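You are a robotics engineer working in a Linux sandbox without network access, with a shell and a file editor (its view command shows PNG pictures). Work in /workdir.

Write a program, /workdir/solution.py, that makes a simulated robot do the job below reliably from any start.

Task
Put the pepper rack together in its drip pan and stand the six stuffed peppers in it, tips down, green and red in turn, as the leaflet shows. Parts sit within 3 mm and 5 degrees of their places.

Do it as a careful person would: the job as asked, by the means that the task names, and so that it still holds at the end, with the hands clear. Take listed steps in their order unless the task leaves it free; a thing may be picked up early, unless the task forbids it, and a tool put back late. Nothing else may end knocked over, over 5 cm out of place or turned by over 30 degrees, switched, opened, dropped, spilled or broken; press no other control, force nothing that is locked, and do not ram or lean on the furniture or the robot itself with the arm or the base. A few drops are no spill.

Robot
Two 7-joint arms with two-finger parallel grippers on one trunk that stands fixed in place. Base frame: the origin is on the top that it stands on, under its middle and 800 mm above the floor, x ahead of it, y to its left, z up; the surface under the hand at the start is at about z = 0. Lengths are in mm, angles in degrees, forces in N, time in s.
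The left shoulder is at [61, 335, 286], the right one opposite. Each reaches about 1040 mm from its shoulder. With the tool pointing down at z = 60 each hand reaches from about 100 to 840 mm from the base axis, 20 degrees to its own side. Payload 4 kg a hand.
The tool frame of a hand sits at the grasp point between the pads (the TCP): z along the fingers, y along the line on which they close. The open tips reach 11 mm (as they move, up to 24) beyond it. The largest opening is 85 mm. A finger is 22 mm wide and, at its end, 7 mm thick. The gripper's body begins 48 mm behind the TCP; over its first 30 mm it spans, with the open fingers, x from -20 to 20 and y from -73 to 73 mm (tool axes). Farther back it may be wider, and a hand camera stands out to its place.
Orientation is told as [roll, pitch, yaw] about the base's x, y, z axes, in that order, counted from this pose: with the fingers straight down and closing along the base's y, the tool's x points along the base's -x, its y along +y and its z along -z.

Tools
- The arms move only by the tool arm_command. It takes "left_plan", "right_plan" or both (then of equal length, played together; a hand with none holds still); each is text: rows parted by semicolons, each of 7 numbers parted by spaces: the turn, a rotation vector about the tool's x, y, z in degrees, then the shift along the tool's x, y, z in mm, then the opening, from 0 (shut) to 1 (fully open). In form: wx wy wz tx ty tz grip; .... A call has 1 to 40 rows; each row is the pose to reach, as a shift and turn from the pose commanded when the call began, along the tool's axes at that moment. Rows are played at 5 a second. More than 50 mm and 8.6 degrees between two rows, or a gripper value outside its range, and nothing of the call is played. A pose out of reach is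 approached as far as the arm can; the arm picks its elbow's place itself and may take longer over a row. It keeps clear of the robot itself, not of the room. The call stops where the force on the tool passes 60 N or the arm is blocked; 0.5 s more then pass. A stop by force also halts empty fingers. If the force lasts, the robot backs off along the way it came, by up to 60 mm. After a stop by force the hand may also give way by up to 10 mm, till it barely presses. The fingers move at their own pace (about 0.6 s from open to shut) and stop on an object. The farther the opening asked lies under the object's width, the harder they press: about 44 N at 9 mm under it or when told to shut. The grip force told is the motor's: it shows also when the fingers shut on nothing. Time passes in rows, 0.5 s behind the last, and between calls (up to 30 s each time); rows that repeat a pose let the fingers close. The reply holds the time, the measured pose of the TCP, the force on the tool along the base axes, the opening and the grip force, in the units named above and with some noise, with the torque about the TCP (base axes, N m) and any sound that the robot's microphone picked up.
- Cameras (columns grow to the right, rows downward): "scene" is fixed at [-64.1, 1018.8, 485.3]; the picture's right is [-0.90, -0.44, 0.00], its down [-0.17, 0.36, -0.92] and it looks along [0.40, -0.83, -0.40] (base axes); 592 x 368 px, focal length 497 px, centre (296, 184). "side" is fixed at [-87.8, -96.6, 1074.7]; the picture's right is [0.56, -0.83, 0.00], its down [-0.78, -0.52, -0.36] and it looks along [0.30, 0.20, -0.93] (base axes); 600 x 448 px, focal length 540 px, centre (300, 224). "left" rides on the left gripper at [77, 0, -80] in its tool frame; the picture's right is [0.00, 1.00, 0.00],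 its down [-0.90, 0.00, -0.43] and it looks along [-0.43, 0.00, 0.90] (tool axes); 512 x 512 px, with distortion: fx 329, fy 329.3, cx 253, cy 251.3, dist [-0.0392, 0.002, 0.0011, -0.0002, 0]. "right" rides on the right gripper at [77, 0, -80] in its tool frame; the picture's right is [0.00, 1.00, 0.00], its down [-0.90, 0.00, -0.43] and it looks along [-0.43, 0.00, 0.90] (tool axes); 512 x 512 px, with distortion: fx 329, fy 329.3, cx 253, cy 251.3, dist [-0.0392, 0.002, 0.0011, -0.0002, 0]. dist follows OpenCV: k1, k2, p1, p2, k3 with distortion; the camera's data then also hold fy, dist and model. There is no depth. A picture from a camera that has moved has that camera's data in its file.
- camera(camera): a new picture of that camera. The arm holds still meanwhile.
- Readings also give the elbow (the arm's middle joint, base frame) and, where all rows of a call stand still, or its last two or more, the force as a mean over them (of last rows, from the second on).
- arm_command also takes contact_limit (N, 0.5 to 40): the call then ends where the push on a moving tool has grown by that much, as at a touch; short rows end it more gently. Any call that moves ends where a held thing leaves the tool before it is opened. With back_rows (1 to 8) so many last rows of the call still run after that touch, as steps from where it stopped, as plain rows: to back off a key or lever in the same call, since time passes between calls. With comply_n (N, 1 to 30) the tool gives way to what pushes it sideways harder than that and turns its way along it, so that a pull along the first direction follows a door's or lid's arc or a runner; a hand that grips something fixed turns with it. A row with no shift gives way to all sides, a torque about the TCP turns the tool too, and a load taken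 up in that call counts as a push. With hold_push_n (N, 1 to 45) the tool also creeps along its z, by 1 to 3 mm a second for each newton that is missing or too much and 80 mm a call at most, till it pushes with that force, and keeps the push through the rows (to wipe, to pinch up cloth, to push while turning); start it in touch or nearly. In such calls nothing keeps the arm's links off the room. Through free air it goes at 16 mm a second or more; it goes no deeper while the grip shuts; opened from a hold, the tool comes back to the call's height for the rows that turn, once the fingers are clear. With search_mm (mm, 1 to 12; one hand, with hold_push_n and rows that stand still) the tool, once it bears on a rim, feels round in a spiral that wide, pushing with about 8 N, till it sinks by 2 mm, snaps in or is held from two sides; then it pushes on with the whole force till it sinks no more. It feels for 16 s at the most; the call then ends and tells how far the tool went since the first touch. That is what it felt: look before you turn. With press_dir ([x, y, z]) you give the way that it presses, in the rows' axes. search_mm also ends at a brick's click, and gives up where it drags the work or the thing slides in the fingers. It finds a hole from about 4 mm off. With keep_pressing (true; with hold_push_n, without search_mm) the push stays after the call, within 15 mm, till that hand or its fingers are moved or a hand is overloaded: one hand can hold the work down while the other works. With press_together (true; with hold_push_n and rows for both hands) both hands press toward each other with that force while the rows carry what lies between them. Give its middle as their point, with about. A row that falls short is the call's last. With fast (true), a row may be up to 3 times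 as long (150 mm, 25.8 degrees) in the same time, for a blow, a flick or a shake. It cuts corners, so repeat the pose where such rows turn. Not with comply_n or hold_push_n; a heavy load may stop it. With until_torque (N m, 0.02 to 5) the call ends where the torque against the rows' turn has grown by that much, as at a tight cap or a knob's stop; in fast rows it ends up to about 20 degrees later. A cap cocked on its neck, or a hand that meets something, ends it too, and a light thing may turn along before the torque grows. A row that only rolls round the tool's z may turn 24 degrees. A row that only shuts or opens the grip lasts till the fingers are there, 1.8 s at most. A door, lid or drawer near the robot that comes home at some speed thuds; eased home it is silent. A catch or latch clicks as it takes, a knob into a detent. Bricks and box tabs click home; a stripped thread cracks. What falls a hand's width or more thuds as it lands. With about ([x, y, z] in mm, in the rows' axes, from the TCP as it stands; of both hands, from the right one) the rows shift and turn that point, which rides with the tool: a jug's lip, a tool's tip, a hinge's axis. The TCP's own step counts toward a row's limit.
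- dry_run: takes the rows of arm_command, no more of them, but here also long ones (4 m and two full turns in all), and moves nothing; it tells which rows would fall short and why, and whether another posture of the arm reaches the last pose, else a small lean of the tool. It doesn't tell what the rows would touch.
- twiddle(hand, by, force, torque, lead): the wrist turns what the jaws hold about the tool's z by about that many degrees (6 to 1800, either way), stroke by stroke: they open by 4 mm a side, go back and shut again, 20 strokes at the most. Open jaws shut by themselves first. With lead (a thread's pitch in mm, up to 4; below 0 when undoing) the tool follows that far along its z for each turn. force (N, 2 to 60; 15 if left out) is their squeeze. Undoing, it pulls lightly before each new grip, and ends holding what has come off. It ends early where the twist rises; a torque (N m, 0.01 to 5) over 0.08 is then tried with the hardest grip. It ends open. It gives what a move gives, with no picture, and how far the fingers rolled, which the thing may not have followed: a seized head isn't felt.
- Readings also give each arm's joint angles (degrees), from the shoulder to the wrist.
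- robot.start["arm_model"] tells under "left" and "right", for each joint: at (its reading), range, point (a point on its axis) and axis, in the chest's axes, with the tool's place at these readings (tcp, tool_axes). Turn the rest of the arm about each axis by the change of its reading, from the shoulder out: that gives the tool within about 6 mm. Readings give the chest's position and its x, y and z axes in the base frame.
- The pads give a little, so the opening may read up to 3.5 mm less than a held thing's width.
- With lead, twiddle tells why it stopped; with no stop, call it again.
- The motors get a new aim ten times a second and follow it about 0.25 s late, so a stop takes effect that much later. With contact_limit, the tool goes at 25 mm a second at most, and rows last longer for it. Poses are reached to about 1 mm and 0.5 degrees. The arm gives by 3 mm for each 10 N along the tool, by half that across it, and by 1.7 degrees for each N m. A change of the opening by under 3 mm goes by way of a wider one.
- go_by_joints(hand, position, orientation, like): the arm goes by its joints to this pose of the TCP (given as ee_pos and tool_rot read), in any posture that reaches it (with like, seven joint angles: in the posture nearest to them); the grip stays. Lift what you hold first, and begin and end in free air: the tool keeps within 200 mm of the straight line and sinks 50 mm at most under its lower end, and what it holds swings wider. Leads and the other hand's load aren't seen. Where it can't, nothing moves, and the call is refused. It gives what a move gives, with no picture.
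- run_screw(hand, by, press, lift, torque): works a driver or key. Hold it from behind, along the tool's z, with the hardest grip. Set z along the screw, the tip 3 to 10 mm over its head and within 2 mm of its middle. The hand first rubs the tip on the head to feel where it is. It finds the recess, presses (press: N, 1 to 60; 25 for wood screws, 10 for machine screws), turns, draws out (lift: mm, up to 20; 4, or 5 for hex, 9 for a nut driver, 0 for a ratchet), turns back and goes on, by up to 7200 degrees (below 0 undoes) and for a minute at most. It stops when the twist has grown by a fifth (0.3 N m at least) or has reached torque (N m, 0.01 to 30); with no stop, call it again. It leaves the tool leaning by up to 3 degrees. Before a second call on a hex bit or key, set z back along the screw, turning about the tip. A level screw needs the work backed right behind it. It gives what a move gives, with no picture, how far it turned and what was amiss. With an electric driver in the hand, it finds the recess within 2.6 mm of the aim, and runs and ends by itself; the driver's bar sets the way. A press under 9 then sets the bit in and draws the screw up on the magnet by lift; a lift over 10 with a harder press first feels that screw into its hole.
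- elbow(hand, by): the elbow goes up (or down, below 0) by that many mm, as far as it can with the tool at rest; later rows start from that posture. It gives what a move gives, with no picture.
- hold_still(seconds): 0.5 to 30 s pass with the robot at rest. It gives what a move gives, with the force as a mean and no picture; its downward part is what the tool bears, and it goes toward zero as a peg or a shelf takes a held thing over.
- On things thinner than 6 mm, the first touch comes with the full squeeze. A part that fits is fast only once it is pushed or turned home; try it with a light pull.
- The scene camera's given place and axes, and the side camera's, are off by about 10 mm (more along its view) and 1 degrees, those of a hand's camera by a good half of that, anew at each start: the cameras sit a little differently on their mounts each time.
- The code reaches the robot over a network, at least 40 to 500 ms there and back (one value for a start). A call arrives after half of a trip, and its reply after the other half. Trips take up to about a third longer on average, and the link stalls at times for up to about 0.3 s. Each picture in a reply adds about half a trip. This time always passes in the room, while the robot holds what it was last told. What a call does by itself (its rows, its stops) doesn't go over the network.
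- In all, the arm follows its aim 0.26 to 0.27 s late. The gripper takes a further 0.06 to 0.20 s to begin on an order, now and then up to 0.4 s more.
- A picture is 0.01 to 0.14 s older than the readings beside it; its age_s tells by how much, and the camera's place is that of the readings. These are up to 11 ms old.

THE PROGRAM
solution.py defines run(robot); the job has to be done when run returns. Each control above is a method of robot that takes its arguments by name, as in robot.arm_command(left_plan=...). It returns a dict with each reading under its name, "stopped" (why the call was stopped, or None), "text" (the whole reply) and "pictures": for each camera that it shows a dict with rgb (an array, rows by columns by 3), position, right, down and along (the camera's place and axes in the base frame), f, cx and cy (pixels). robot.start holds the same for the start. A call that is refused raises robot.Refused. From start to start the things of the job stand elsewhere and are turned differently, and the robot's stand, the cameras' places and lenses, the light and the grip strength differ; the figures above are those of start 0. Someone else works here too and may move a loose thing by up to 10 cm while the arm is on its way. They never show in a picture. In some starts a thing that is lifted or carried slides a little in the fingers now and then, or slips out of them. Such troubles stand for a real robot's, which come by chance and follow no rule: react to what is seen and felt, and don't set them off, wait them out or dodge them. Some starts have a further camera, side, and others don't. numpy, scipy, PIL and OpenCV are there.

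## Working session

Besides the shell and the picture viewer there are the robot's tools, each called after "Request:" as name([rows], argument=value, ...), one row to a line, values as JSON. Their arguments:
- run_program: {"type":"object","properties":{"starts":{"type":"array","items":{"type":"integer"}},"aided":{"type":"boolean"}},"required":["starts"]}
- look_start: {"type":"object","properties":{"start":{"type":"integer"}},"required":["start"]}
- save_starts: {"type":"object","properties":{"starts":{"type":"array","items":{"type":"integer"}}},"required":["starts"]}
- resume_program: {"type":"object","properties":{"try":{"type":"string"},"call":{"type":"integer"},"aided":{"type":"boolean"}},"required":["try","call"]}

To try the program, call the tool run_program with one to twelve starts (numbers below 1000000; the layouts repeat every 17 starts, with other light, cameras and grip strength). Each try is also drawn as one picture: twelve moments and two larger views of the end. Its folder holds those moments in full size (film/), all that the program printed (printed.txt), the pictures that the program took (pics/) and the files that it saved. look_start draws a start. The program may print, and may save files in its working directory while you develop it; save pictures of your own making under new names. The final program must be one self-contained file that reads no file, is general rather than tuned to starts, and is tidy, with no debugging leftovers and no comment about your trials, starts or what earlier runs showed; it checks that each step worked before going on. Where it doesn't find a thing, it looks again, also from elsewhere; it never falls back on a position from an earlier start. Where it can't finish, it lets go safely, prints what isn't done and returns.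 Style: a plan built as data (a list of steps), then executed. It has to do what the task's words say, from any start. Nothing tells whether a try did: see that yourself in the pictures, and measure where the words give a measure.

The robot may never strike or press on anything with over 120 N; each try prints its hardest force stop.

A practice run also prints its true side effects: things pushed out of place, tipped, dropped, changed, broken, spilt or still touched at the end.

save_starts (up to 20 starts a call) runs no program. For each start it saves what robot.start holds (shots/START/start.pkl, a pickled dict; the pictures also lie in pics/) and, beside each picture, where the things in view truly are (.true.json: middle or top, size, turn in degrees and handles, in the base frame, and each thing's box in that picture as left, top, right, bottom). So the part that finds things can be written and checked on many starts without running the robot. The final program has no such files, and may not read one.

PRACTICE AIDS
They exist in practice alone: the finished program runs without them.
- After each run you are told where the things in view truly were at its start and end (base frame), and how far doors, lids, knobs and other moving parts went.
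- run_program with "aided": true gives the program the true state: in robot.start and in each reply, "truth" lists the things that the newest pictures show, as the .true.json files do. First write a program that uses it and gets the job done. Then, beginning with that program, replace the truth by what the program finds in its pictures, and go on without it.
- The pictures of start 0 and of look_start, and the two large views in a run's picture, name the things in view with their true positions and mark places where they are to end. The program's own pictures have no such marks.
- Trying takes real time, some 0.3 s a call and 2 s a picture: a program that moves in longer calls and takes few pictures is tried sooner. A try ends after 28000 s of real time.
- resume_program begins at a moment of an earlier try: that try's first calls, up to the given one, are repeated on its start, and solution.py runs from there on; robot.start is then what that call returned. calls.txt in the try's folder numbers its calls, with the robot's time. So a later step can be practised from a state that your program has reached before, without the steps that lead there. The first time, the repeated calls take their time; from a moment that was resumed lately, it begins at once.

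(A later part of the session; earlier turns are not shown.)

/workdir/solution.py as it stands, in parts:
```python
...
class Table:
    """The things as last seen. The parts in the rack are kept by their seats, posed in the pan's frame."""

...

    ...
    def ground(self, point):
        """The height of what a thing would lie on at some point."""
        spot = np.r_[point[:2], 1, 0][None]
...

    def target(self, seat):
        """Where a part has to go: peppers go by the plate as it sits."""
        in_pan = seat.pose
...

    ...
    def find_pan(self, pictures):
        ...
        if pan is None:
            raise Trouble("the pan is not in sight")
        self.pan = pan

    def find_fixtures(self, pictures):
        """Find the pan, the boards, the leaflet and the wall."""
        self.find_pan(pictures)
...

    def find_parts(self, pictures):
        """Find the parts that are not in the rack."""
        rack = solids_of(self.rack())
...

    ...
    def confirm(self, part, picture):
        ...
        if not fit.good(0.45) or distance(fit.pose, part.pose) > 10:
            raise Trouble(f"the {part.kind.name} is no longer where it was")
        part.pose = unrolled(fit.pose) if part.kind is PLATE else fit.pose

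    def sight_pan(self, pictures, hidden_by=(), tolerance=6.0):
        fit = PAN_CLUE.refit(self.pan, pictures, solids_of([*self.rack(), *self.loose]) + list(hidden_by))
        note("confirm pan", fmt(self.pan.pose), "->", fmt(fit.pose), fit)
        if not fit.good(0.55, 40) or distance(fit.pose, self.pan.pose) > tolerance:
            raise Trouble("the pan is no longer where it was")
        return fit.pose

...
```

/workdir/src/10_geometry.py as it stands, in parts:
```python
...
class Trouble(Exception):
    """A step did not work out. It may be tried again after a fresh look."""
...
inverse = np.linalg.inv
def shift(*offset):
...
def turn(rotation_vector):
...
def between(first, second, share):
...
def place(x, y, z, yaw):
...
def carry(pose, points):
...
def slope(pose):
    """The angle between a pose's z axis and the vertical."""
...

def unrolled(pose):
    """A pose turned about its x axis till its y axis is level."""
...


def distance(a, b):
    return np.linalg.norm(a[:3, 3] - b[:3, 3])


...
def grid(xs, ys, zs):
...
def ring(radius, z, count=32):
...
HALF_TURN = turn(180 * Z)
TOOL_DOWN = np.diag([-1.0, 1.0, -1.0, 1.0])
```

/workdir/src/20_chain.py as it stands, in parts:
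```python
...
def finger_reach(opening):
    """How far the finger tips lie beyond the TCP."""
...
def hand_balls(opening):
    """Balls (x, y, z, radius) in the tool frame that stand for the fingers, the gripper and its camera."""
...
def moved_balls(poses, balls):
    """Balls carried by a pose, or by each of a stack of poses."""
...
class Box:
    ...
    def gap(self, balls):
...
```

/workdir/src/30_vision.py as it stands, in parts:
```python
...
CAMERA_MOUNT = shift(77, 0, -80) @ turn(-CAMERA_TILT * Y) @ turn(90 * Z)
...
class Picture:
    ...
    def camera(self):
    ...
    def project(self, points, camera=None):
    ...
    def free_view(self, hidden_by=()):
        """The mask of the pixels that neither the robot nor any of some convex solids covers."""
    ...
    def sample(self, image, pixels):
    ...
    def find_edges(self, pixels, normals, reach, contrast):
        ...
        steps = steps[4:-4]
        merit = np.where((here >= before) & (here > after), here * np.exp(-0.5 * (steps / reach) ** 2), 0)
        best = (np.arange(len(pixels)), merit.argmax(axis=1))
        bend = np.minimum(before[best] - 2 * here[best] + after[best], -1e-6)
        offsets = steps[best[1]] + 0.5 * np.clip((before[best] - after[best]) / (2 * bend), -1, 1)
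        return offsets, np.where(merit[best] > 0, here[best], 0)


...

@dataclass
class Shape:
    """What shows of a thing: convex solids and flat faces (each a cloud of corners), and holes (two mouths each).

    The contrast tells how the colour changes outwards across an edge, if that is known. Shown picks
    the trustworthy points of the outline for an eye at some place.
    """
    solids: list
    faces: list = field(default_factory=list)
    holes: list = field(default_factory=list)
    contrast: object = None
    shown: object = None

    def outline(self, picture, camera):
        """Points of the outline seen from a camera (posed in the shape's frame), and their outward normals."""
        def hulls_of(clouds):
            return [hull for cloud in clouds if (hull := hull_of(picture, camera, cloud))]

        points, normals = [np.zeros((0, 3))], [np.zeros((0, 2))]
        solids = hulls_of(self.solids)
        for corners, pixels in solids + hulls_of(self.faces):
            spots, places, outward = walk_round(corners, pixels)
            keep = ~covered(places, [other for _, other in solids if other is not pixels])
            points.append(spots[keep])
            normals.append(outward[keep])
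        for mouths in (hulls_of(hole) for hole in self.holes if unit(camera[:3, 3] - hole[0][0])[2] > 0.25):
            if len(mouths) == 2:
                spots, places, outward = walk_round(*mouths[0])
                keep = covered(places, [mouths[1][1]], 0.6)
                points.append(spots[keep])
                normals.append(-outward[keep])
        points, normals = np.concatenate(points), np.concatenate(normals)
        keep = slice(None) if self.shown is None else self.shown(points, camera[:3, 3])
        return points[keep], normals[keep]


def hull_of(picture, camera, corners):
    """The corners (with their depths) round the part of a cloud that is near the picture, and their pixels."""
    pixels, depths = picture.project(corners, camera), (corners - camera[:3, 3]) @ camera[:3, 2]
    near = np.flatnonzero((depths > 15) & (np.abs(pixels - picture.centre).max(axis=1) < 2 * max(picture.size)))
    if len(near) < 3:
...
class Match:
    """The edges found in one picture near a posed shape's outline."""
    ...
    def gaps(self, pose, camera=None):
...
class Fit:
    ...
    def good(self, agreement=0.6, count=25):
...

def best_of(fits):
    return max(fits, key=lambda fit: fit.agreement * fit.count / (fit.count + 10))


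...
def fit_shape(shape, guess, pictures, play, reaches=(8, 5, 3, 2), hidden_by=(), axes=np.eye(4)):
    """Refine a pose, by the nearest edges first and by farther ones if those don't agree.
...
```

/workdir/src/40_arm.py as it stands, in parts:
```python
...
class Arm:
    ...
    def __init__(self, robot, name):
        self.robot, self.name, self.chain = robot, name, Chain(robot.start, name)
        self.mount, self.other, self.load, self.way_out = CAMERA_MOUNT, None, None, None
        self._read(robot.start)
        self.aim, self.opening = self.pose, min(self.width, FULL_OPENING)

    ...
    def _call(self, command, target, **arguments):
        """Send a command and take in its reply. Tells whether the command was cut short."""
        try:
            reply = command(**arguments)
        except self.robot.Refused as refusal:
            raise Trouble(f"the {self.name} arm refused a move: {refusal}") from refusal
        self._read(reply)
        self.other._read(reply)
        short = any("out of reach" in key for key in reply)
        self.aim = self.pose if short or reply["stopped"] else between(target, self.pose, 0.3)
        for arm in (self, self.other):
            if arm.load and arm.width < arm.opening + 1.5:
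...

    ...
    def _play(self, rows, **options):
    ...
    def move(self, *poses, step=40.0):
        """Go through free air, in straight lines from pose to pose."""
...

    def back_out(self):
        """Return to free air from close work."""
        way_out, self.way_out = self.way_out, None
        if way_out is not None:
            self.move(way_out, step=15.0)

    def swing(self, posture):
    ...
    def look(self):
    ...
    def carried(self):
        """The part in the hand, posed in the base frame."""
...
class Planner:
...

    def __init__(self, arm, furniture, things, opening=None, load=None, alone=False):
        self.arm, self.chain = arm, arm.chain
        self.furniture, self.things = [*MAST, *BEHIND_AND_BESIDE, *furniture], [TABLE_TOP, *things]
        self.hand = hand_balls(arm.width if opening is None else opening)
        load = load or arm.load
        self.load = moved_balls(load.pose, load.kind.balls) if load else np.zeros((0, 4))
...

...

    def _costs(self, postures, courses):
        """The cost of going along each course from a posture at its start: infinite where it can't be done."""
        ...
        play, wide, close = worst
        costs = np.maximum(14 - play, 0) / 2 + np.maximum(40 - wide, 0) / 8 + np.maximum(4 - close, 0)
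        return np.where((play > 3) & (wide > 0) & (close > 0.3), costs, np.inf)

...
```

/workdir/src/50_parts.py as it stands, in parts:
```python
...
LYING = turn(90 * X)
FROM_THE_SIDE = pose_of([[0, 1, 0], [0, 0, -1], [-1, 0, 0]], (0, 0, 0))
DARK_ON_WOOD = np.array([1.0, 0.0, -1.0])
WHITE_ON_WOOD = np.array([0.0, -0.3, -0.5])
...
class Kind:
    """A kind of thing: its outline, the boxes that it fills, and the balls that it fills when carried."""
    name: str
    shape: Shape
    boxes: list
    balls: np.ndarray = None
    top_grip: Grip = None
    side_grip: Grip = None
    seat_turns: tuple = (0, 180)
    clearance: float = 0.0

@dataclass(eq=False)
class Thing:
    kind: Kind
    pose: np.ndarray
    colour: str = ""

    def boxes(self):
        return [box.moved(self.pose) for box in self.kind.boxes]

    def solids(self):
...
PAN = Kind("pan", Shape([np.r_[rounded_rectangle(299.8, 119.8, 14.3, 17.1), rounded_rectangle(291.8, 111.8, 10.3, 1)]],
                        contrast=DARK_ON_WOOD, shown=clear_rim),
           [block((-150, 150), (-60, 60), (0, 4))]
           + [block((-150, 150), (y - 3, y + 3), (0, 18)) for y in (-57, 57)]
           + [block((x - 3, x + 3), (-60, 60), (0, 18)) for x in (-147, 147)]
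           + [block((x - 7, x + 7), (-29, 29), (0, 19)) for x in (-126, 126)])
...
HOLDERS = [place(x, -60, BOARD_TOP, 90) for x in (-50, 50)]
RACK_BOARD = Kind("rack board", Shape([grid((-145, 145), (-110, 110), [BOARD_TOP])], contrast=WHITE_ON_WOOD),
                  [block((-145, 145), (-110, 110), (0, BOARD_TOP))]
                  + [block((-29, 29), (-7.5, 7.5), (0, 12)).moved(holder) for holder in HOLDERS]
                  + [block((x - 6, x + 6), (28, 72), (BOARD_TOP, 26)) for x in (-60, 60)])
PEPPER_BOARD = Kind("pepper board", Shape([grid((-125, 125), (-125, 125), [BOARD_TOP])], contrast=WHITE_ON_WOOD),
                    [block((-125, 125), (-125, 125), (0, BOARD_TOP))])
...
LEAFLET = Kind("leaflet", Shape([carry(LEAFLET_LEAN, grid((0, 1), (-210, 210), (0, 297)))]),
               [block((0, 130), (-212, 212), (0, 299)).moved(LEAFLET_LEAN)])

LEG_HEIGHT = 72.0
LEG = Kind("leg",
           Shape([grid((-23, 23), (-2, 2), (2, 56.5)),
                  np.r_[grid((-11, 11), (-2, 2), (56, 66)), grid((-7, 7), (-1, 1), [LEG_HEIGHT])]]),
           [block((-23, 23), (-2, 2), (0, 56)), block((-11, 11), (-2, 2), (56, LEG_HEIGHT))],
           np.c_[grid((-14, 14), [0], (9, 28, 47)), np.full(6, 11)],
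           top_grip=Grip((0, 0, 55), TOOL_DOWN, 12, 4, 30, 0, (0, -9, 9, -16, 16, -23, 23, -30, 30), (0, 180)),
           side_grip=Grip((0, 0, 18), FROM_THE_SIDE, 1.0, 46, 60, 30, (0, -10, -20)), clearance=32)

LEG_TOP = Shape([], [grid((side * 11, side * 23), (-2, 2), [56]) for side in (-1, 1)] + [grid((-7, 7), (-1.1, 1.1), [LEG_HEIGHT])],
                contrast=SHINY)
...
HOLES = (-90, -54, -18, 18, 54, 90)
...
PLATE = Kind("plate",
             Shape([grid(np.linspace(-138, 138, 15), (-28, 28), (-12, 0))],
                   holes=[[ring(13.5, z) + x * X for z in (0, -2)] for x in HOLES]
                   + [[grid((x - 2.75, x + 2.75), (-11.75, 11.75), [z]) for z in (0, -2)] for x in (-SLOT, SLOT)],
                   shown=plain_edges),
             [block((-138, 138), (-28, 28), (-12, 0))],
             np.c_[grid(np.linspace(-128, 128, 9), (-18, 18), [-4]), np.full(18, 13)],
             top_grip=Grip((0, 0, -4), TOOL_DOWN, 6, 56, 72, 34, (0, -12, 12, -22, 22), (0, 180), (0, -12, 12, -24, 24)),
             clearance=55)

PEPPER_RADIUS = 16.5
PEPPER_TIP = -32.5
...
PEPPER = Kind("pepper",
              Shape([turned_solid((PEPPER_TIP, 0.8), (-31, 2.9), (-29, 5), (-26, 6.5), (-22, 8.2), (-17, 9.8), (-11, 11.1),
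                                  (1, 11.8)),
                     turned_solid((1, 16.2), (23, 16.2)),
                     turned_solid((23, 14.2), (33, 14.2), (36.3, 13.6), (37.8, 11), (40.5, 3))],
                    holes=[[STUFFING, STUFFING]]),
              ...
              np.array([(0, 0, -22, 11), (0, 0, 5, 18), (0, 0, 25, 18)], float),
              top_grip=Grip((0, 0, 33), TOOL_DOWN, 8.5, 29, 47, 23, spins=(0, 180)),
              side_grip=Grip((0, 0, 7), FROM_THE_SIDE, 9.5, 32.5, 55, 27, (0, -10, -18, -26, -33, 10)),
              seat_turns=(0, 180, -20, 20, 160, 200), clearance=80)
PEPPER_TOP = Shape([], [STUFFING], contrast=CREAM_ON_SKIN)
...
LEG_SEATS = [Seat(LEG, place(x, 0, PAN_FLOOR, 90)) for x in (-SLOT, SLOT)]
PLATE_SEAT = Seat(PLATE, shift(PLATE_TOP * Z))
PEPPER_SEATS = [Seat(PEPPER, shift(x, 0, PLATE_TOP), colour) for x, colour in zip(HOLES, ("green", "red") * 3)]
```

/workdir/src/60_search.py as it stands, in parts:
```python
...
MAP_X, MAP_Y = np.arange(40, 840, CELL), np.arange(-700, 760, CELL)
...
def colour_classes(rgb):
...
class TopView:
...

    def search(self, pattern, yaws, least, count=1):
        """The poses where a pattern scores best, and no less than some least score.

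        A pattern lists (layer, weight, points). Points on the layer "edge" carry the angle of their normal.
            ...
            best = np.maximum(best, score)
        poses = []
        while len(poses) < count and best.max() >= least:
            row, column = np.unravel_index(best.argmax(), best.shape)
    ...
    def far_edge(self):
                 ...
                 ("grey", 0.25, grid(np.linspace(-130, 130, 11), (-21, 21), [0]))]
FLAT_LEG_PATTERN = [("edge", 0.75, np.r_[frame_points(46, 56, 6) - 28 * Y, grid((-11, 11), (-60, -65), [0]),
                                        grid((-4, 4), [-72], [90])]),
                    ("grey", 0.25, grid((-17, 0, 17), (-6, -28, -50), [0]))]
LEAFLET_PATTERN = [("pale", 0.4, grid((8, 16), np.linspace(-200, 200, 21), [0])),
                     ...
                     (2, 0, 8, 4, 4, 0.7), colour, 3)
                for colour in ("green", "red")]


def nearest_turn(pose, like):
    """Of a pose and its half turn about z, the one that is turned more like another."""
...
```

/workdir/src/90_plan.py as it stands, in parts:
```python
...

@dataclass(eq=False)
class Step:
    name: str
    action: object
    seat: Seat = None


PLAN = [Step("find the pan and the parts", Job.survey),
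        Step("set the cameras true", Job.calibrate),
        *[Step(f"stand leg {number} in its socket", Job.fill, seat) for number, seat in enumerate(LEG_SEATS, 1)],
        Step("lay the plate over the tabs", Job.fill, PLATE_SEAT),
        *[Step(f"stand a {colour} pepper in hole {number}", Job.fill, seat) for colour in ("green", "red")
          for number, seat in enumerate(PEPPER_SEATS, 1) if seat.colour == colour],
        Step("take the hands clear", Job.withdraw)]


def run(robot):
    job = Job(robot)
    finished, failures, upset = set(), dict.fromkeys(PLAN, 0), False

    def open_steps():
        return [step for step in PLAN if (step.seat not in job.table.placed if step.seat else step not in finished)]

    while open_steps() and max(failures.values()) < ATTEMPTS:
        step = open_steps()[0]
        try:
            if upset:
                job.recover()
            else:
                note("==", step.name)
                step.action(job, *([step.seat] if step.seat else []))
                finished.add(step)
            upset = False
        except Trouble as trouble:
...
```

View /workdir/view/a.png

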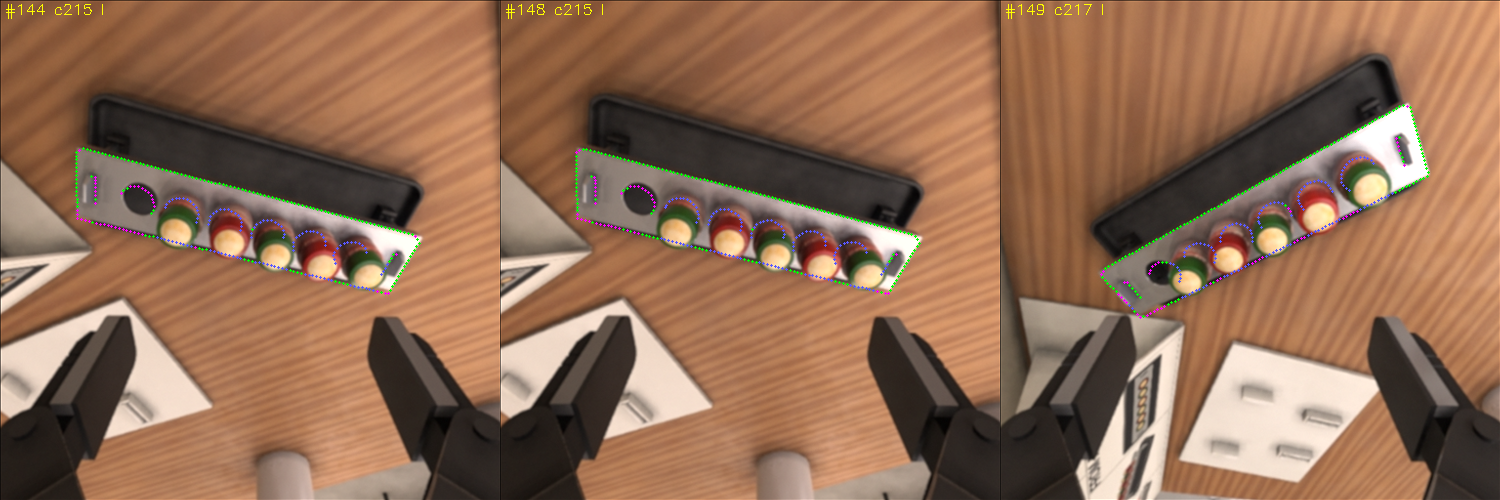

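```bash
cd /workdir; python3 - <<'E'
exec(open('tools/ed.py').read())
# ---- geometry
block('def unrolled(pose):','def distance(a, b):','')
# ---- arm
sub('''        self.mount, self.other, self.load, self.way_out = CAMERA_MOUNT, None, None, None
''','''        self.mount, self.other = CAMERA_MOUNT, None
        self.load = self.grip = self.way_out = None
''')
sub('''        """Send a command and take in its reply. Tells whether the command was cut short."""
''','''        """Send a command and take in its reply. Tells whether the command was cut short.

        Rows count from the commanded pose, which is not told. Short moves land closest to it, so
        their readings do the most to keep the aim true.
        """
''')
sub('''        self.aim = self.pose if short or reply["stopped"] else between(target, self.pose, 0.3)
''','''        trust = 1 if short or reply["stopped"] else 0.6 if 3 < distance(target, self.aim) < 40 else 0.15
        self.aim = between(target, self.pose, trust)
''')
sub('''    def back_out(self):''','''    def jiggle(self, push):
        """Press down lightly while going round in small circles, so that a part that bears on a rim slips in."""
        angles = np.radians(np.arange(1, 25) * 45)
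        circles = np.c_[np.cos(angles), np.sin(angles), 0 * angles] * np.linspace(1, 2.2, len(angles))[:, None]
        shifts = np.r_[circles, np.zeros((3, 3))] @ self.aim[:3, :3]
        self._play(np.c_[0 * shifts, shifts], hold_push_n=push, press_dir=(-self.aim[2, :3]).tolist())
        self.aim = self.pose

    def back_out(self):''')
sub('''        way_out, self.way_out = self.way_out, None
        if way_out is not None:
            self.move(way_out, step=15.0)
''','''        if self.way_out:
            self.move(*self.way_out, step=15.0)
        self.way_out = None
''')
sub('opening=None, load=None, alone=False):','grip=None, load=None, alone=False):')
sub('''        self.hand = hand_balls(arm.width if opening is None else opening)
''','''        self.hand = np.r_[hand_balls(grip.opening), hand_balls(grip.width)] if grip else hand_balls(arm.width)
''')
sub('''    def _costs(self, postures, courses):''','''    def hand_room(self, tools):
        """For each tool pose: the room between the bare hand and whatever is on the table."""
        hand = moved_balls(tools, self.hand)
        return np.min([box.gap(hand) for box in self.things], axis=0)

    def _costs(self, postures, courses):''')
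sub('np.maximum(4 - close, 0)','np.maximum(4 - close, 0) / 2')
# ---- parts
block('@dataclass\nclass Grip:','@dataclass(eq=False)\nclass Kind','''@dataclass(eq=False)
class Grip:
    """A way to hold a part: the finger tips reach some depth past a point on it.

    The tool may lean about the line on which the fingers close, be offset across that line, be
    flipped about its own axis, and spin about the part's.
    """
    point: tuple
    axes: np.ndarray
    width: float
    opening: float
    squeeze: float
    depths: tuple
    leans: tuple = (0,)
    offsets: tuple = (0,)
    flips: tuple = (0,)
    spins: tuple = (0,)

    def tool(self, depth, lean=0, offset=0, flip=0, spin=0):
        """The tool's pose in the part's frame."""
        tilt = np.radians(abs(lean))
        beyond = (depth - 7 * np.sin(tilt)) / np.cos(tilt) - finger_reach(self.width)
        return (turn(spin * Z) @ shift(self.point) @ self.axes @ shift(offset * X) @ turn(flip * Z) @ turn(lean * Y)
                @ shift(beyond * Z))

    def choices(self):
        """The tool poses on offer, and for each a cost that grows as it gets less plain."""
        options = np.array(list(product(self.depths, self.leans, self.offsets, self.flips, self.spins)), float)
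        costs = self.depths[0] - options[:, 0] + np.abs(options[:, [1, 2, 4]]).sum(axis=1) / 8
        return np.array([self.tool(*option) for option in options]), costs


''')
sub('''    """A kind of thing: its outline, the boxes that it fills, and the balls that it fills when carried."""
''','''    """A kind of thing: its outline, the boxes that it fills, and the balls that it fills when carried.

    A part is seated by its top grip. From its side grip it can be passed to the other hand's top
    grip. Spare grips only serve to lift it out of a tight place.
    """
''')
sub('''    side_grip: Grip = None
''','''    side_grip: Grip = None
    spare_grips: tuple = ()
''')
sub('''class Thing:
    kind: Kind
    pose: np.ndarray
    colour: str = ""
''','''class Thing:
    """A thing on the table or in a hand. One that is not sure needs a closer look."""
    kind: Kind
    pose: np.ndarray
    colour: str = ""
    sure: bool = True
''')
sub('''DARK_ON_WOOD =''','''END_TO_END = FROM_THE_SIDE @ turn(90 * Z)
EITHER_WAY = (0, 180)
DARK_ON_WOOD =''')
sub('seat_turns: tuple = (0, 180)','seat_turns: tuple = EITHER_WAY')
block('           top_grip=Grip((0, 0, 55)','LEG_TOP =','''           top_grip=Grip((0, 0, 55), TOOL_DOWN, 4, 30, 0, (12,), (0, -9, 9, -16, 16, -23, 23, -30, 30), flips=EITHER_WAY),
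           side_grip=Grip((0, 0, 18), FROM_THE_SIDE, 46, 56, 30, FLAT_DEPTHS, (0, -10, -20, 10), (0, 6)),
           spare_grips=(Grip((0, 0, 30), FROM_THE_SIDE, 46, 56, 30, FLAT_DEPTHS, (0, -20, 20), (0, -16, 18), EITHER_WAY),
                        Grip((0, 0, 36), END_TO_END, 72, 82, 55, FLAT_DEPTHS, (0, -20, 20), (0, -6, 6), EITHER_WAY)),
           clearance=32)
''')
sub('LEG_HEIGHT = 72.0\n','LEG_HEIGHT = 72.0\nFLAT_DEPTHS = (6, 4, 3, 2, 1, 0)\n')
block('             top_grip=Grip((0, 0, -4)','PEPPER_RADIUS =','''             top_grip=Grip((0, 0, -4), TOOL_DOWN, 56, 72, 34, (6, 4), (0, -12, 12, -22, 22), (0, -12, 12, -24, 24), EITHER_WAY),
             spare_grips=(Grip((0, 0, -4), TOOL_DOWN, 56, 66, 34, (6, 3), (0, -25, 25), (0, -45, 45, -70, 70), EITHER_WAY),),
             clearance=55)
PLATE_FACE = Shape([], [grid(np.linspace(-138, 138, 15), (-28, 28), [0])], PLATE.shape.holes[:6], shown=plain_edges)

''')
block('              top_grip=Grip((0, 0, 33)','              seat_turns=(0, 180, -20','''              top_grip=Grip((0, 0, 33), TOOL_DOWN, 29, 47, 23, (8.5,), flips=EITHER_WAY),
              side_grip=Grip((0, 0, 7), FROM_THE_SIDE, 32.5, 55, 27, (9.5, 6), (0, -10, -18, -26, -33, 10), spins=(0, -18, 18)),
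              spare_grips=(Grip((0, 0, 12), FROM_THE_SIDE, 32.5, 44, 27, (9, 6, 3), (0, -25, 25, -45, 45), (0, 6, -6),
                                EITHER_WAY, (0, -20, 20)),
                           Grip((0, 0, 4), END_TO_END, 73, 84, 67, (10, 7), flips=EITHER_WAY,
                                spins=(0, -20, 20, -35, 35, -50, 50, -62, 62))),
''')
# ---- search
sub('''FLAT_LEG_PATTERN = [("edge", 0.75, np.r_[frame_points(46, 56, 6) - 28 * Y, grid((-11, 11), (-60, -65), [0]),
                                        grid((-4, 4), [-72], [90])]),
                    ("grey", 0.25, grid((-17, 0, 17), (-6, -28, -50), [0]))]''',
'''FLAT_LEG_PATTERN = [("edge", 0.5, np.r_[grid((-23, 23), range(-18, 30, 8), [0]), grid(range(-16, 17, 8), [32], [90])]),
                    ("edge", 0.3, np.r_[grid((-19, -15, 15, 19), [-24], [90]), grid((-11, 11), (-28, -32), [0]),
                                        grid((-3, 3), [-40], [90])]),
                    ("grey", 0.2, np.r_[grid((-17, 0, 17), (-18, 4, 26), [0]), grid((-4, 4), [-31], [0])])]''')
block('@dataclass\nclass Clue:','def nearest_turn','''@dataclass
class Clue:
    """How to find a kind of thing: by a level pattern at some height, on which the thing has a certain pose.

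    A part that has strayed may have the pattern at other heights, and tilted about its x and y axes.
    """
    kind: Kind
    pattern: list
    height: float
    yaws: range
    least: float
    pose: np.ndarray
    play: tuple
    colour: str = ""
    count: int = 1
    stray_heights: tuple = ()
    stray_tilts: tuple = ()

    def guesses(self, pictures, hidden_by=(), near=None):
        spots = TopView(pictures, self.height, hidden_by).search(self.pattern, self.yaws, self.least, self.count, near)
        return [Thing(self.kind, spot @ self.pose, self.colour) for spot in spots]

    def refit(self, pose, pictures, hidden_by=(), reaches=(8, 5, 3, 2), play=None):
        return fit_shape(self.kind.shape, pose, pictures, play or self.play, reaches, hidden_by, inverse(self.pose))

    def locate(self, near, pictures, hidden_by):
        """The best fit, in any pose near some point, to close pictures from several sides."""
        poses = []
        for picture in pictures:
            eye = picture.camera[:3, 3]
            for thing in self.guesses([picture], hidden_by, near)[:2]:
                spot = thing.pose @ inverse(self.pose)
                ray = (eye - spot[:3, 3]) / (eye[2] - self.height)
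                poses += [shift((height - self.height) * ray) @ spot @ turn((*tilt, 0)) @ self.pose
                          for height, tilt in product(self.stray_heights, self.stray_tilts)]
        masks = [picture.free_view(hidden_by) for picture in pictures]
        poses.sort(key=lambda pose: -closeness(self.kind.shape, pose, pictures, masks))
        play = (8, 8 * (self.kind is not PEPPER), 5, 5, 5, 5)
        return best_of([self.refit(pose, pictures, hidden_by, (10, 6, 4, 3, 2), play) for pose in poses[:12]])


ON_THE_TABLE = (0, 0, 3, 6, 6, 0)
PAN_CLUE = Clue(PAN, slab_pattern("dark", 296, 116), 12, range(0, 180, 3), 0.6, shift(-12 * Z), ON_THE_TABLE)
RACK_BOARD_CLUE = Clue(RACK_BOARD, slab_pattern("pale", 290, 220), 8, range(0, 180, 3), 0.6, shift(-8 * Z), ON_THE_TABLE)
PEPPER_BOARD_CLUE = Clue(PEPPER_BOARD, slab_pattern("pale", 250, 250), 8, range(0, 90, 3), 0.6, shift(-8 * Z), ON_THE_TABLE)
LEAFLET_CLUE = Clue(LEAFLET, LEAFLET_PATTERN, 0, range(-44, 45, 2), 0.4, np.eye(4), ON_THE_TABLE)
FLAT_LEG_CLUE = Clue(LEG, FLAT_LEG_PATTERN, 10, range(0, 360, 5), 0.3, LYING @ shift(0, -2, -32), (0, 0, 4, 4, 4, 0), count=8,
                     stray_heights=(4, 8, 12, 18, 25, 32), stray_tilts=tuple(product((0, -15, 15), repeat=2)))
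PLATE_CLUES = [Clue(PLATE, PLATE_PATTERN, height, range(0, 180, 2), 0.3, np.eye(4), (2, 2, 2, 5, 5, 5), count=2,
                    stray_heights=(height - 7, height, height + 7), stray_tilts=tuple(product((0, -15, 15), (0, -6, 6, -13, 13))))
               for height in (17, 35, 53, 71)]
PEPPER_CLUES = [Clue(PEPPER, pepper_pattern(colour), 22, range(0, 360, 10), 0.4, LYING @ shift(-11 * Z), (2, 0, 8, 4, 4, 0.7),
                     colour, 3, (17, 21, 25, 33, 45, 60, 72, 80), tuple((tilt, 0) for tilt in (0, -15, 15, -35, 35)))
                for colour in ("green", "red")]


def clues_for(part):
    return [clue for clue in (FLAT_LEG_CLUE, *PLATE_CLUES, *PEPPER_CLUES) if (clue.kind, clue.colour) == (part.kind, part.colour)]


''')
sub('''    def search(self, pattern, yaws, least, count=1):
        """The poses where a pattern scores best, and no less than some least score.
''','''    def search(self, pattern, yaws, least, count=1, near=None):
        """The poses where a pattern scores best, and no less than some least score: anywhere, or near a point.
''')
sub('''        poses = []
        while len(poses) < count''','''        if near is not None:
            best[np.hypot(MAP_X[:, None] - near[0], MAP_Y - near[1]) > 70] = 0
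        poses = []
        while len(poses) < count''')
sub('''def best_of(fits):
    return max(fits, key=lambda fit: fit.agreement * fit.count / (fit.count + 10))
''','''def merit(fit):
    return fit.agreement * fit.count / (fit.count + 10)


def best_of(fits):
    return max(fits, key=merit, default=Fit(np.eye(4), 0, 0))


def closeness(shape, pose, pictures, masks):
    """A rough measure of how near a posed shape's outline lies to strong edges."""
    matches = [Match(picture, shape, pose, 8, mask) for picture, mask in zip(pictures, masks)]
    near = sum((match.weights * np.exp(-(match.gaps(pose) / 4) ** 2)).sum() for match in matches)
    return near / (sum(match.count for match in matches) + 10)
''')
sub('''        merit = np.where((here >= before) & (here > after), here * np.exp(-0.5 * (steps / reach) ** 2), 0)
        best = (np.arange(len(pixels)), merit.argmax(axis=1))''','''        peaks = np.where((here >= before) & (here > after), here * np.exp(-0.5 * (steps / reach) ** 2), 0)
        best = (np.arange(len(pixels)), peaks.argmax(axis=1))''')
sub('np.where(merit[best] > 0','np.where(peaks[best] > 0')
sub('''@dataclass(eq=False)
class Seat:''','''@dataclass(eq=False)
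class Seat:''')
sub('''zip(HOLES, ("green", "red") * 3)]''','''zip(HOLES, ("green", "red") * 3)]
SEATS = [*LEG_SEATS, PLATE_SEAT, *PEPPER_SEATS]


def alike(things, like):
    """Those of some things or seats that are of the same kind and colour as another."""
    return [thing for thing in things if (thing.kind, thing.colour) == (like.kind, like.colour)]''')
sub('''def clues_for(part):
    return [clue for clue in (FLAT_LEG_CLUE, *PLATE_CLUES, *PEPPER_CLUES) if (clue.kind, clue.colour) == (part.kind, part.colour)]
''','''PART_CLUES = [FLAT_LEG_CLUE, *PLATE_CLUES, *PEPPER_CLUES]
''')
sub('''                for colour in ("green", "red")]


PART_CLUES''','''                for colour in ("green", "red")]
PART_CLUES''')
E
cat > src/70_table.py <<'E'


# ---------------------------------------------------------------------------------------------
# What is known about the table
# ---------------------------------------------------------------------------------------------

NEAREST_WALL = 610.0
LEAFLET_ZONE = block((470, 900), (80, 900), (0, 275))
WORK_ZONE = block((100, 900), (-600, 700), (0, 80))
IN_A_HOLDER = (2, 0, 1, 0.5, 1.5, 0)
SEATED_LOOKS = {LEG: (LEG_TOP, (2, 0.3, 0.3, 0.7, 0.5, 1)),
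                PLATE: (PLATE_FACE, (0.5, 1, 0.7, 2, 1.5, 4)),
                PEPPER: (PEPPER_TOP, (0, 0, 0, 3, 3, 2))}
SEAT_TOLERANCE = 4.0
SEAT_TILT = 5.0


def solids_of(things):
    return [solid for thing in things for solid in thing.solids()]


def pepper_colour(pictures, points):
    """Which of the peppers' colours shows most where some points lie."""
    samples = np.concatenate([picture.sample(picture.rgb, picture.project(points)[None]) for picture in pictures])
    classes = colour_classes(samples)
    return max(("green", "red"), key=lambda colour: classes[colour].mean())


class Table:
    """The things as last seen. The parts in the rack are kept by their seats, posed in the pan's frame."""

    def __init__(self):
        self.pan = self.rack_board = self.pepper_board = self.leaflet = None
        self.wall = NEAREST_WALL
        self.loose, self.placed = [], {}
        self.stocked_holders = list(HOLDERS)

    def boards(self):
        return [board for board in (self.rack_board, self.pepper_board) if board]

    def rack(self, but=None):
        return [Thing(seat.kind, self.pan.pose @ pose, seat.colour) for seat, pose in self.placed.items() if seat is not but]

    def furniture(self):
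        wall = block((self.wall, 1500), (-1500, 1500), (0, 900))
        return [wall, *(self.leaflet.boxes() if self.leaflet else [LEAFLET_ZONE])]

    def obstacles(self, but=None):
        if self.pan is None:
            return [WORK_ZONE]
        things = [self.pan, *self.boards(), *self.rack(), *self.loose]
        return [box for thing in things if thing is not but for box in thing.boxes()]

    def covers(self, but=None):
        """The solids of the parts that may hide something."""
        return solids_of([*self.rack(), *(part for part in self.loose if part.sure and part is not but)])

    def ground(self, point):
        """The height of what a thing would lie on at some point."""
        spot = np.r_[point[:2], 1, 0][None]
        return max([0.0] + [2 * base.kind.boxes[0].half[2] for base in (self.pan, *self.boards())
                            if base.boxes()[0].gap(spot) < 0])

    def target(self, seat):
        """Where a part has to go: peppers go by the plate as it sits."""
        in_pan = seat.pose
        if seat.kind is PEPPER:
            in_pan = self.placed[PLATE_SEAT] @ inverse(PLATE_SEAT.pose) @ seat.pose
        return self.pan.pose @ in_pan

    def missing(self, like):
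        """How many parts of some sort are neither in the rack nor known for sure."""
        return len(alike(SEATS, like)) - len(alike(self.placed, like)) - sum(part.sure for part in alike(self.loose, like))

    def remove(self, part):
        self.loose.remove(part)
        if part.kind is LEG and self.rack_board:
            self.stocked_holders = [holder for holder in self.stocked_holders
                                    if distance(self.rack_board.pose @ holder, part.pose) > 10]

    # From high up

    def _find(self, clue, known, pictures):
        hidden_by = solids_of(picture.arm.other.carried() for picture in pictures[:1] if picture.arm.other.load)
        for thing in clue.guesses(pictures, hidden_by):
            pose = clue.refit(thing.pose, pictures, hidden_by, (12, 8, 5, 3)).pose
            return replace(thing, pose=nearest_turn(pose, known.pose) if known else pose)
        return None

    def find_pan(self, pictures):
        pan = self._find(PAN_CLUE, self.pan, pictures)
        if pan is None:
            raise Trouble("the pan is not in sight")
        self.pan = pan

    def find_fixtures(self, pictures):
        """Find the pan, the boards, the leaflet and the wall."""
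        self.find_pan(pictures)
        self.rack_board = self._find(RACK_BOARD_CLUE, self.rack_board, pictures) or self.rack_board
        self.pepper_board = self._find(PEPPER_BOARD_CLUE, self.pepper_board, pictures) or self.pepper_board
        if self.leaflet is None:
            self.leaflet = next(iter(LEAFLET_CLUE.guesses(pictures)), None)
            self.wall = max(NEAREST_WALL, TopView(pictures, 0).far_edge() - 10)

    def find_parts(self, pictures):
        """Find the parts that are not in the rack."""
        self.loose = []
        hidden_by = self.covers() + (self.leaflet.solids() if self.leaflet else [])
        if self.missing(PLATE_SEAT):
            fit = best_of([clue.refit(part.pose, pictures, hidden_by)
                           for clue in PLATE_CLUES for part in clue.guesses(pictures, hidden_by)])
            self._add(Thing(PLATE, fit.pose), fit, 0.9)
        for clue in filter(self.missing, PEPPER_CLUES):
            for part in clue.guesses(pictures, hidden_by):
                part.pose[2, 3] = self.ground(part.pose[:3, 3]) + PEPPER_RADIUS
                self._add(part, clue.refit(part.pose, pictures, self.covers()), 0.75)
        if self.rack_board and self.missing(FLAT_LEG_CLUE):
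            self._find_legs_in_holders(pictures)
        if self.missing(FLAT_LEG_CLUE) > 0:
            fits = [FLAT_LEG_CLUE.refit(part.pose, pictures, hidden_by) for part in FLAT_LEG_CLUE.guesses(pictures, hidden_by)]
            for fit in sorted(fits, key=merit, reverse=True)[:3]:
                self._add(Thing(LEG, fit.pose), fit)

    def _add(self, part, fit, agreement=np.inf):
        note("found", part.colour, part.kind.name, fmt(fit.pose), fit)
        if fit.good(0.25, 8):
            self.loose.append(replace(part, pose=fit.pose, sure=fit.good(agreement, 20)))

    def _find_legs_in_holders(self, pictures):
        def fits_on(board):
            return [fit_shape(LEG.shape, board @ holder, pictures, (0.5, 0, 0.5, 0.5, 0.5, 0), (3, 2), self.covers())
                    for holder in HOLDERS]

        board = self.rack_board
        if len(self.stocked_holders) == len(HOLDERS):
            board.pose = max(board.pose, board.pose @ HALF_TURN,
                             key=lambda pose: sum((fit.agreement - 0.5) * fit.count for fit in fits_on(pose)) + 8 * pose[0, 1])
        for holder, fit in zip(HOLDERS, fits_on(board.pose)):
            stocked = any(holder is other for other in self.stocked_holders)
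            note("holder", stocked, fit)
            if stocked or fit.good(0.45, 8):
                self.loose.append(Thing(LEG, board.pose @ holder, sure=stocked))

    # From close by

    def locate(self, part, pictures):
        """Make sure of a doubtful part, or strike it off."""
        if part.kind is LEG and slope(part.pose) < 45:
            fit = fit_shape(LEG.shape, part.pose, pictures, IN_A_HOLDER, (5, 3, 2), self.covers())
        else:
            fit = best_of([clue.locate(part.pose[:3, 3], pictures, self.covers()) for clue in alike(PART_CLUES, part)])
        note("locate", part.kind.name, fmt(part.pose), "->", fmt(fit.pose), fit)
        part.pose, part.sure = fit.pose, fit.good(0.65)
        if not part.sure:
            self.remove(part)

    def confirm(self, part, picture):
        """Measure a loose part anew from where the hand hovers over it."""
        if part.kind is LEG and slope(part.pose) < 45:
            fit = fit_shape(LEG.shape, part.pose, [picture], IN_A_HOLDER, (5, 3, 2))
        elif part.kind is PEPPER and slope(part.pose) < 45:
            fit = fit_shape(PEPPER_TOP, part.pose, [picture], SEATED_LOOKS[PEPPER][1])
        else:
            fit = alike(PART_CLUES, part)[0].refit(part.pose, [picture], self.covers(part), (12, 8, 5, 3, 2))
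        note("confirm", part.kind.name, fmt(part.pose), "->", fmt(fit.pose), fit)
        skin = carry(fit.pose, np.r_[grid((-4, 0, 4), [0], (-8, -14, -20)), ring(12.3, 35, 8)])
        if fit.count >= 12 and (not fit.good(0.5, 12) or distance(fit.pose, part.pose) > 10
                                or part.colour and pepper_colour([picture], skin) != part.colour):
            self.remove(part)
            raise Trouble(f"the {part.kind.name} is no longer where it was")
        part.pose = fit.pose

    def sight_pan(self, pictures, hidden_by=(), tolerance=6.0):
        fit = PAN_CLUE.refit(self.pan.pose, pictures, solids_of([*self.rack(), *self.loose]) + list(hidden_by))
        note("confirm pan", fmt(self.pan.pose), "->", fmt(fit.pose), fit)
        if not fit.good(0.55) or distance(fit.pose, self.pan.pose) > tolerance:
            raise Trouble("the pan is no longer where it was")
        return fit.pose

    def measure(self, seat, pictures, hidden_by=()):
        """The fit of a part that may sit in a seat."""
        shape, play = SEATED_LOOKS[seat.kind]
        covers = {LEG: [part for part in self.loose if part.kind is PLATE],
                  PLATE: [thing for thing in self.rack() if thing.kind is PEPPER], PEPPER: []}[seat.kind]
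        guess = self.pan.pose @ self.placed[seat] if seat in self.placed else self.target(seat)
        fit = fit_shape(shape, guess, pictures, play, (6, 4, 3, 2), solids_of(covers) + list(hidden_by))
        note("measure", seat.kind.name, fmt(inverse(self.target(seat)) @ fit.pose), fit)
        return fit

    def _check(self, seat, pictures):
        """Keep a seat's part if it sits as it should, or can't be seen. Any other part there counts as loose."""
        fit = best_of([self.measure(seat, [picture]) for picture in pictures])
        if fit.count < 12:
            return
        there, error = fit.good(0.6, 12), inverse(self.target(seat)) @ fit.pose
        colour = seat.colour and pepper_colour(pictures, carry(fit.pose, ring(12.3, 37, 16)))
        if there or seat in self.placed:
            self.loose = [part for part in self.loose if part.kind is not seat.kind or distance(part.pose, fit.pose) > 20]
        if there and colour == seat.colour and np.abs(error[:3, 3]).max() <= SEAT_TOLERANCE and slope(error) <= SEAT_TILT:
            self.placed[seat] = inverse(self.pan.pose) @ fit.pose
        elif self.placed.pop(seat, None) is not None or there:
            self.loose.append(Thing(seat.kind, fit.pose, colour, sure=there and seat.kind is PEPPER))

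    def inspect(self, pictures):
        """Find out which seats hold their parts. A plate that sits well has both legs under it."""
        self.pan.pose = self.sight_pan(pictures)
        self._check(PLATE_SEAT, pictures)
        if PLATE_SEAT in self.placed:
            self.placed = {seat: seat.pose for seat in LEG_SEATS} | self.placed
        else:
            self.placed = {seat: pose for seat, pose in self.placed.items() if seat.kind is LEG}
        for seat in PEPPER_SEATS if PLATE_SEAT in self.placed else LEG_SEATS:
            self._check(seat, pictures)
E
```

```text
(no output)
```

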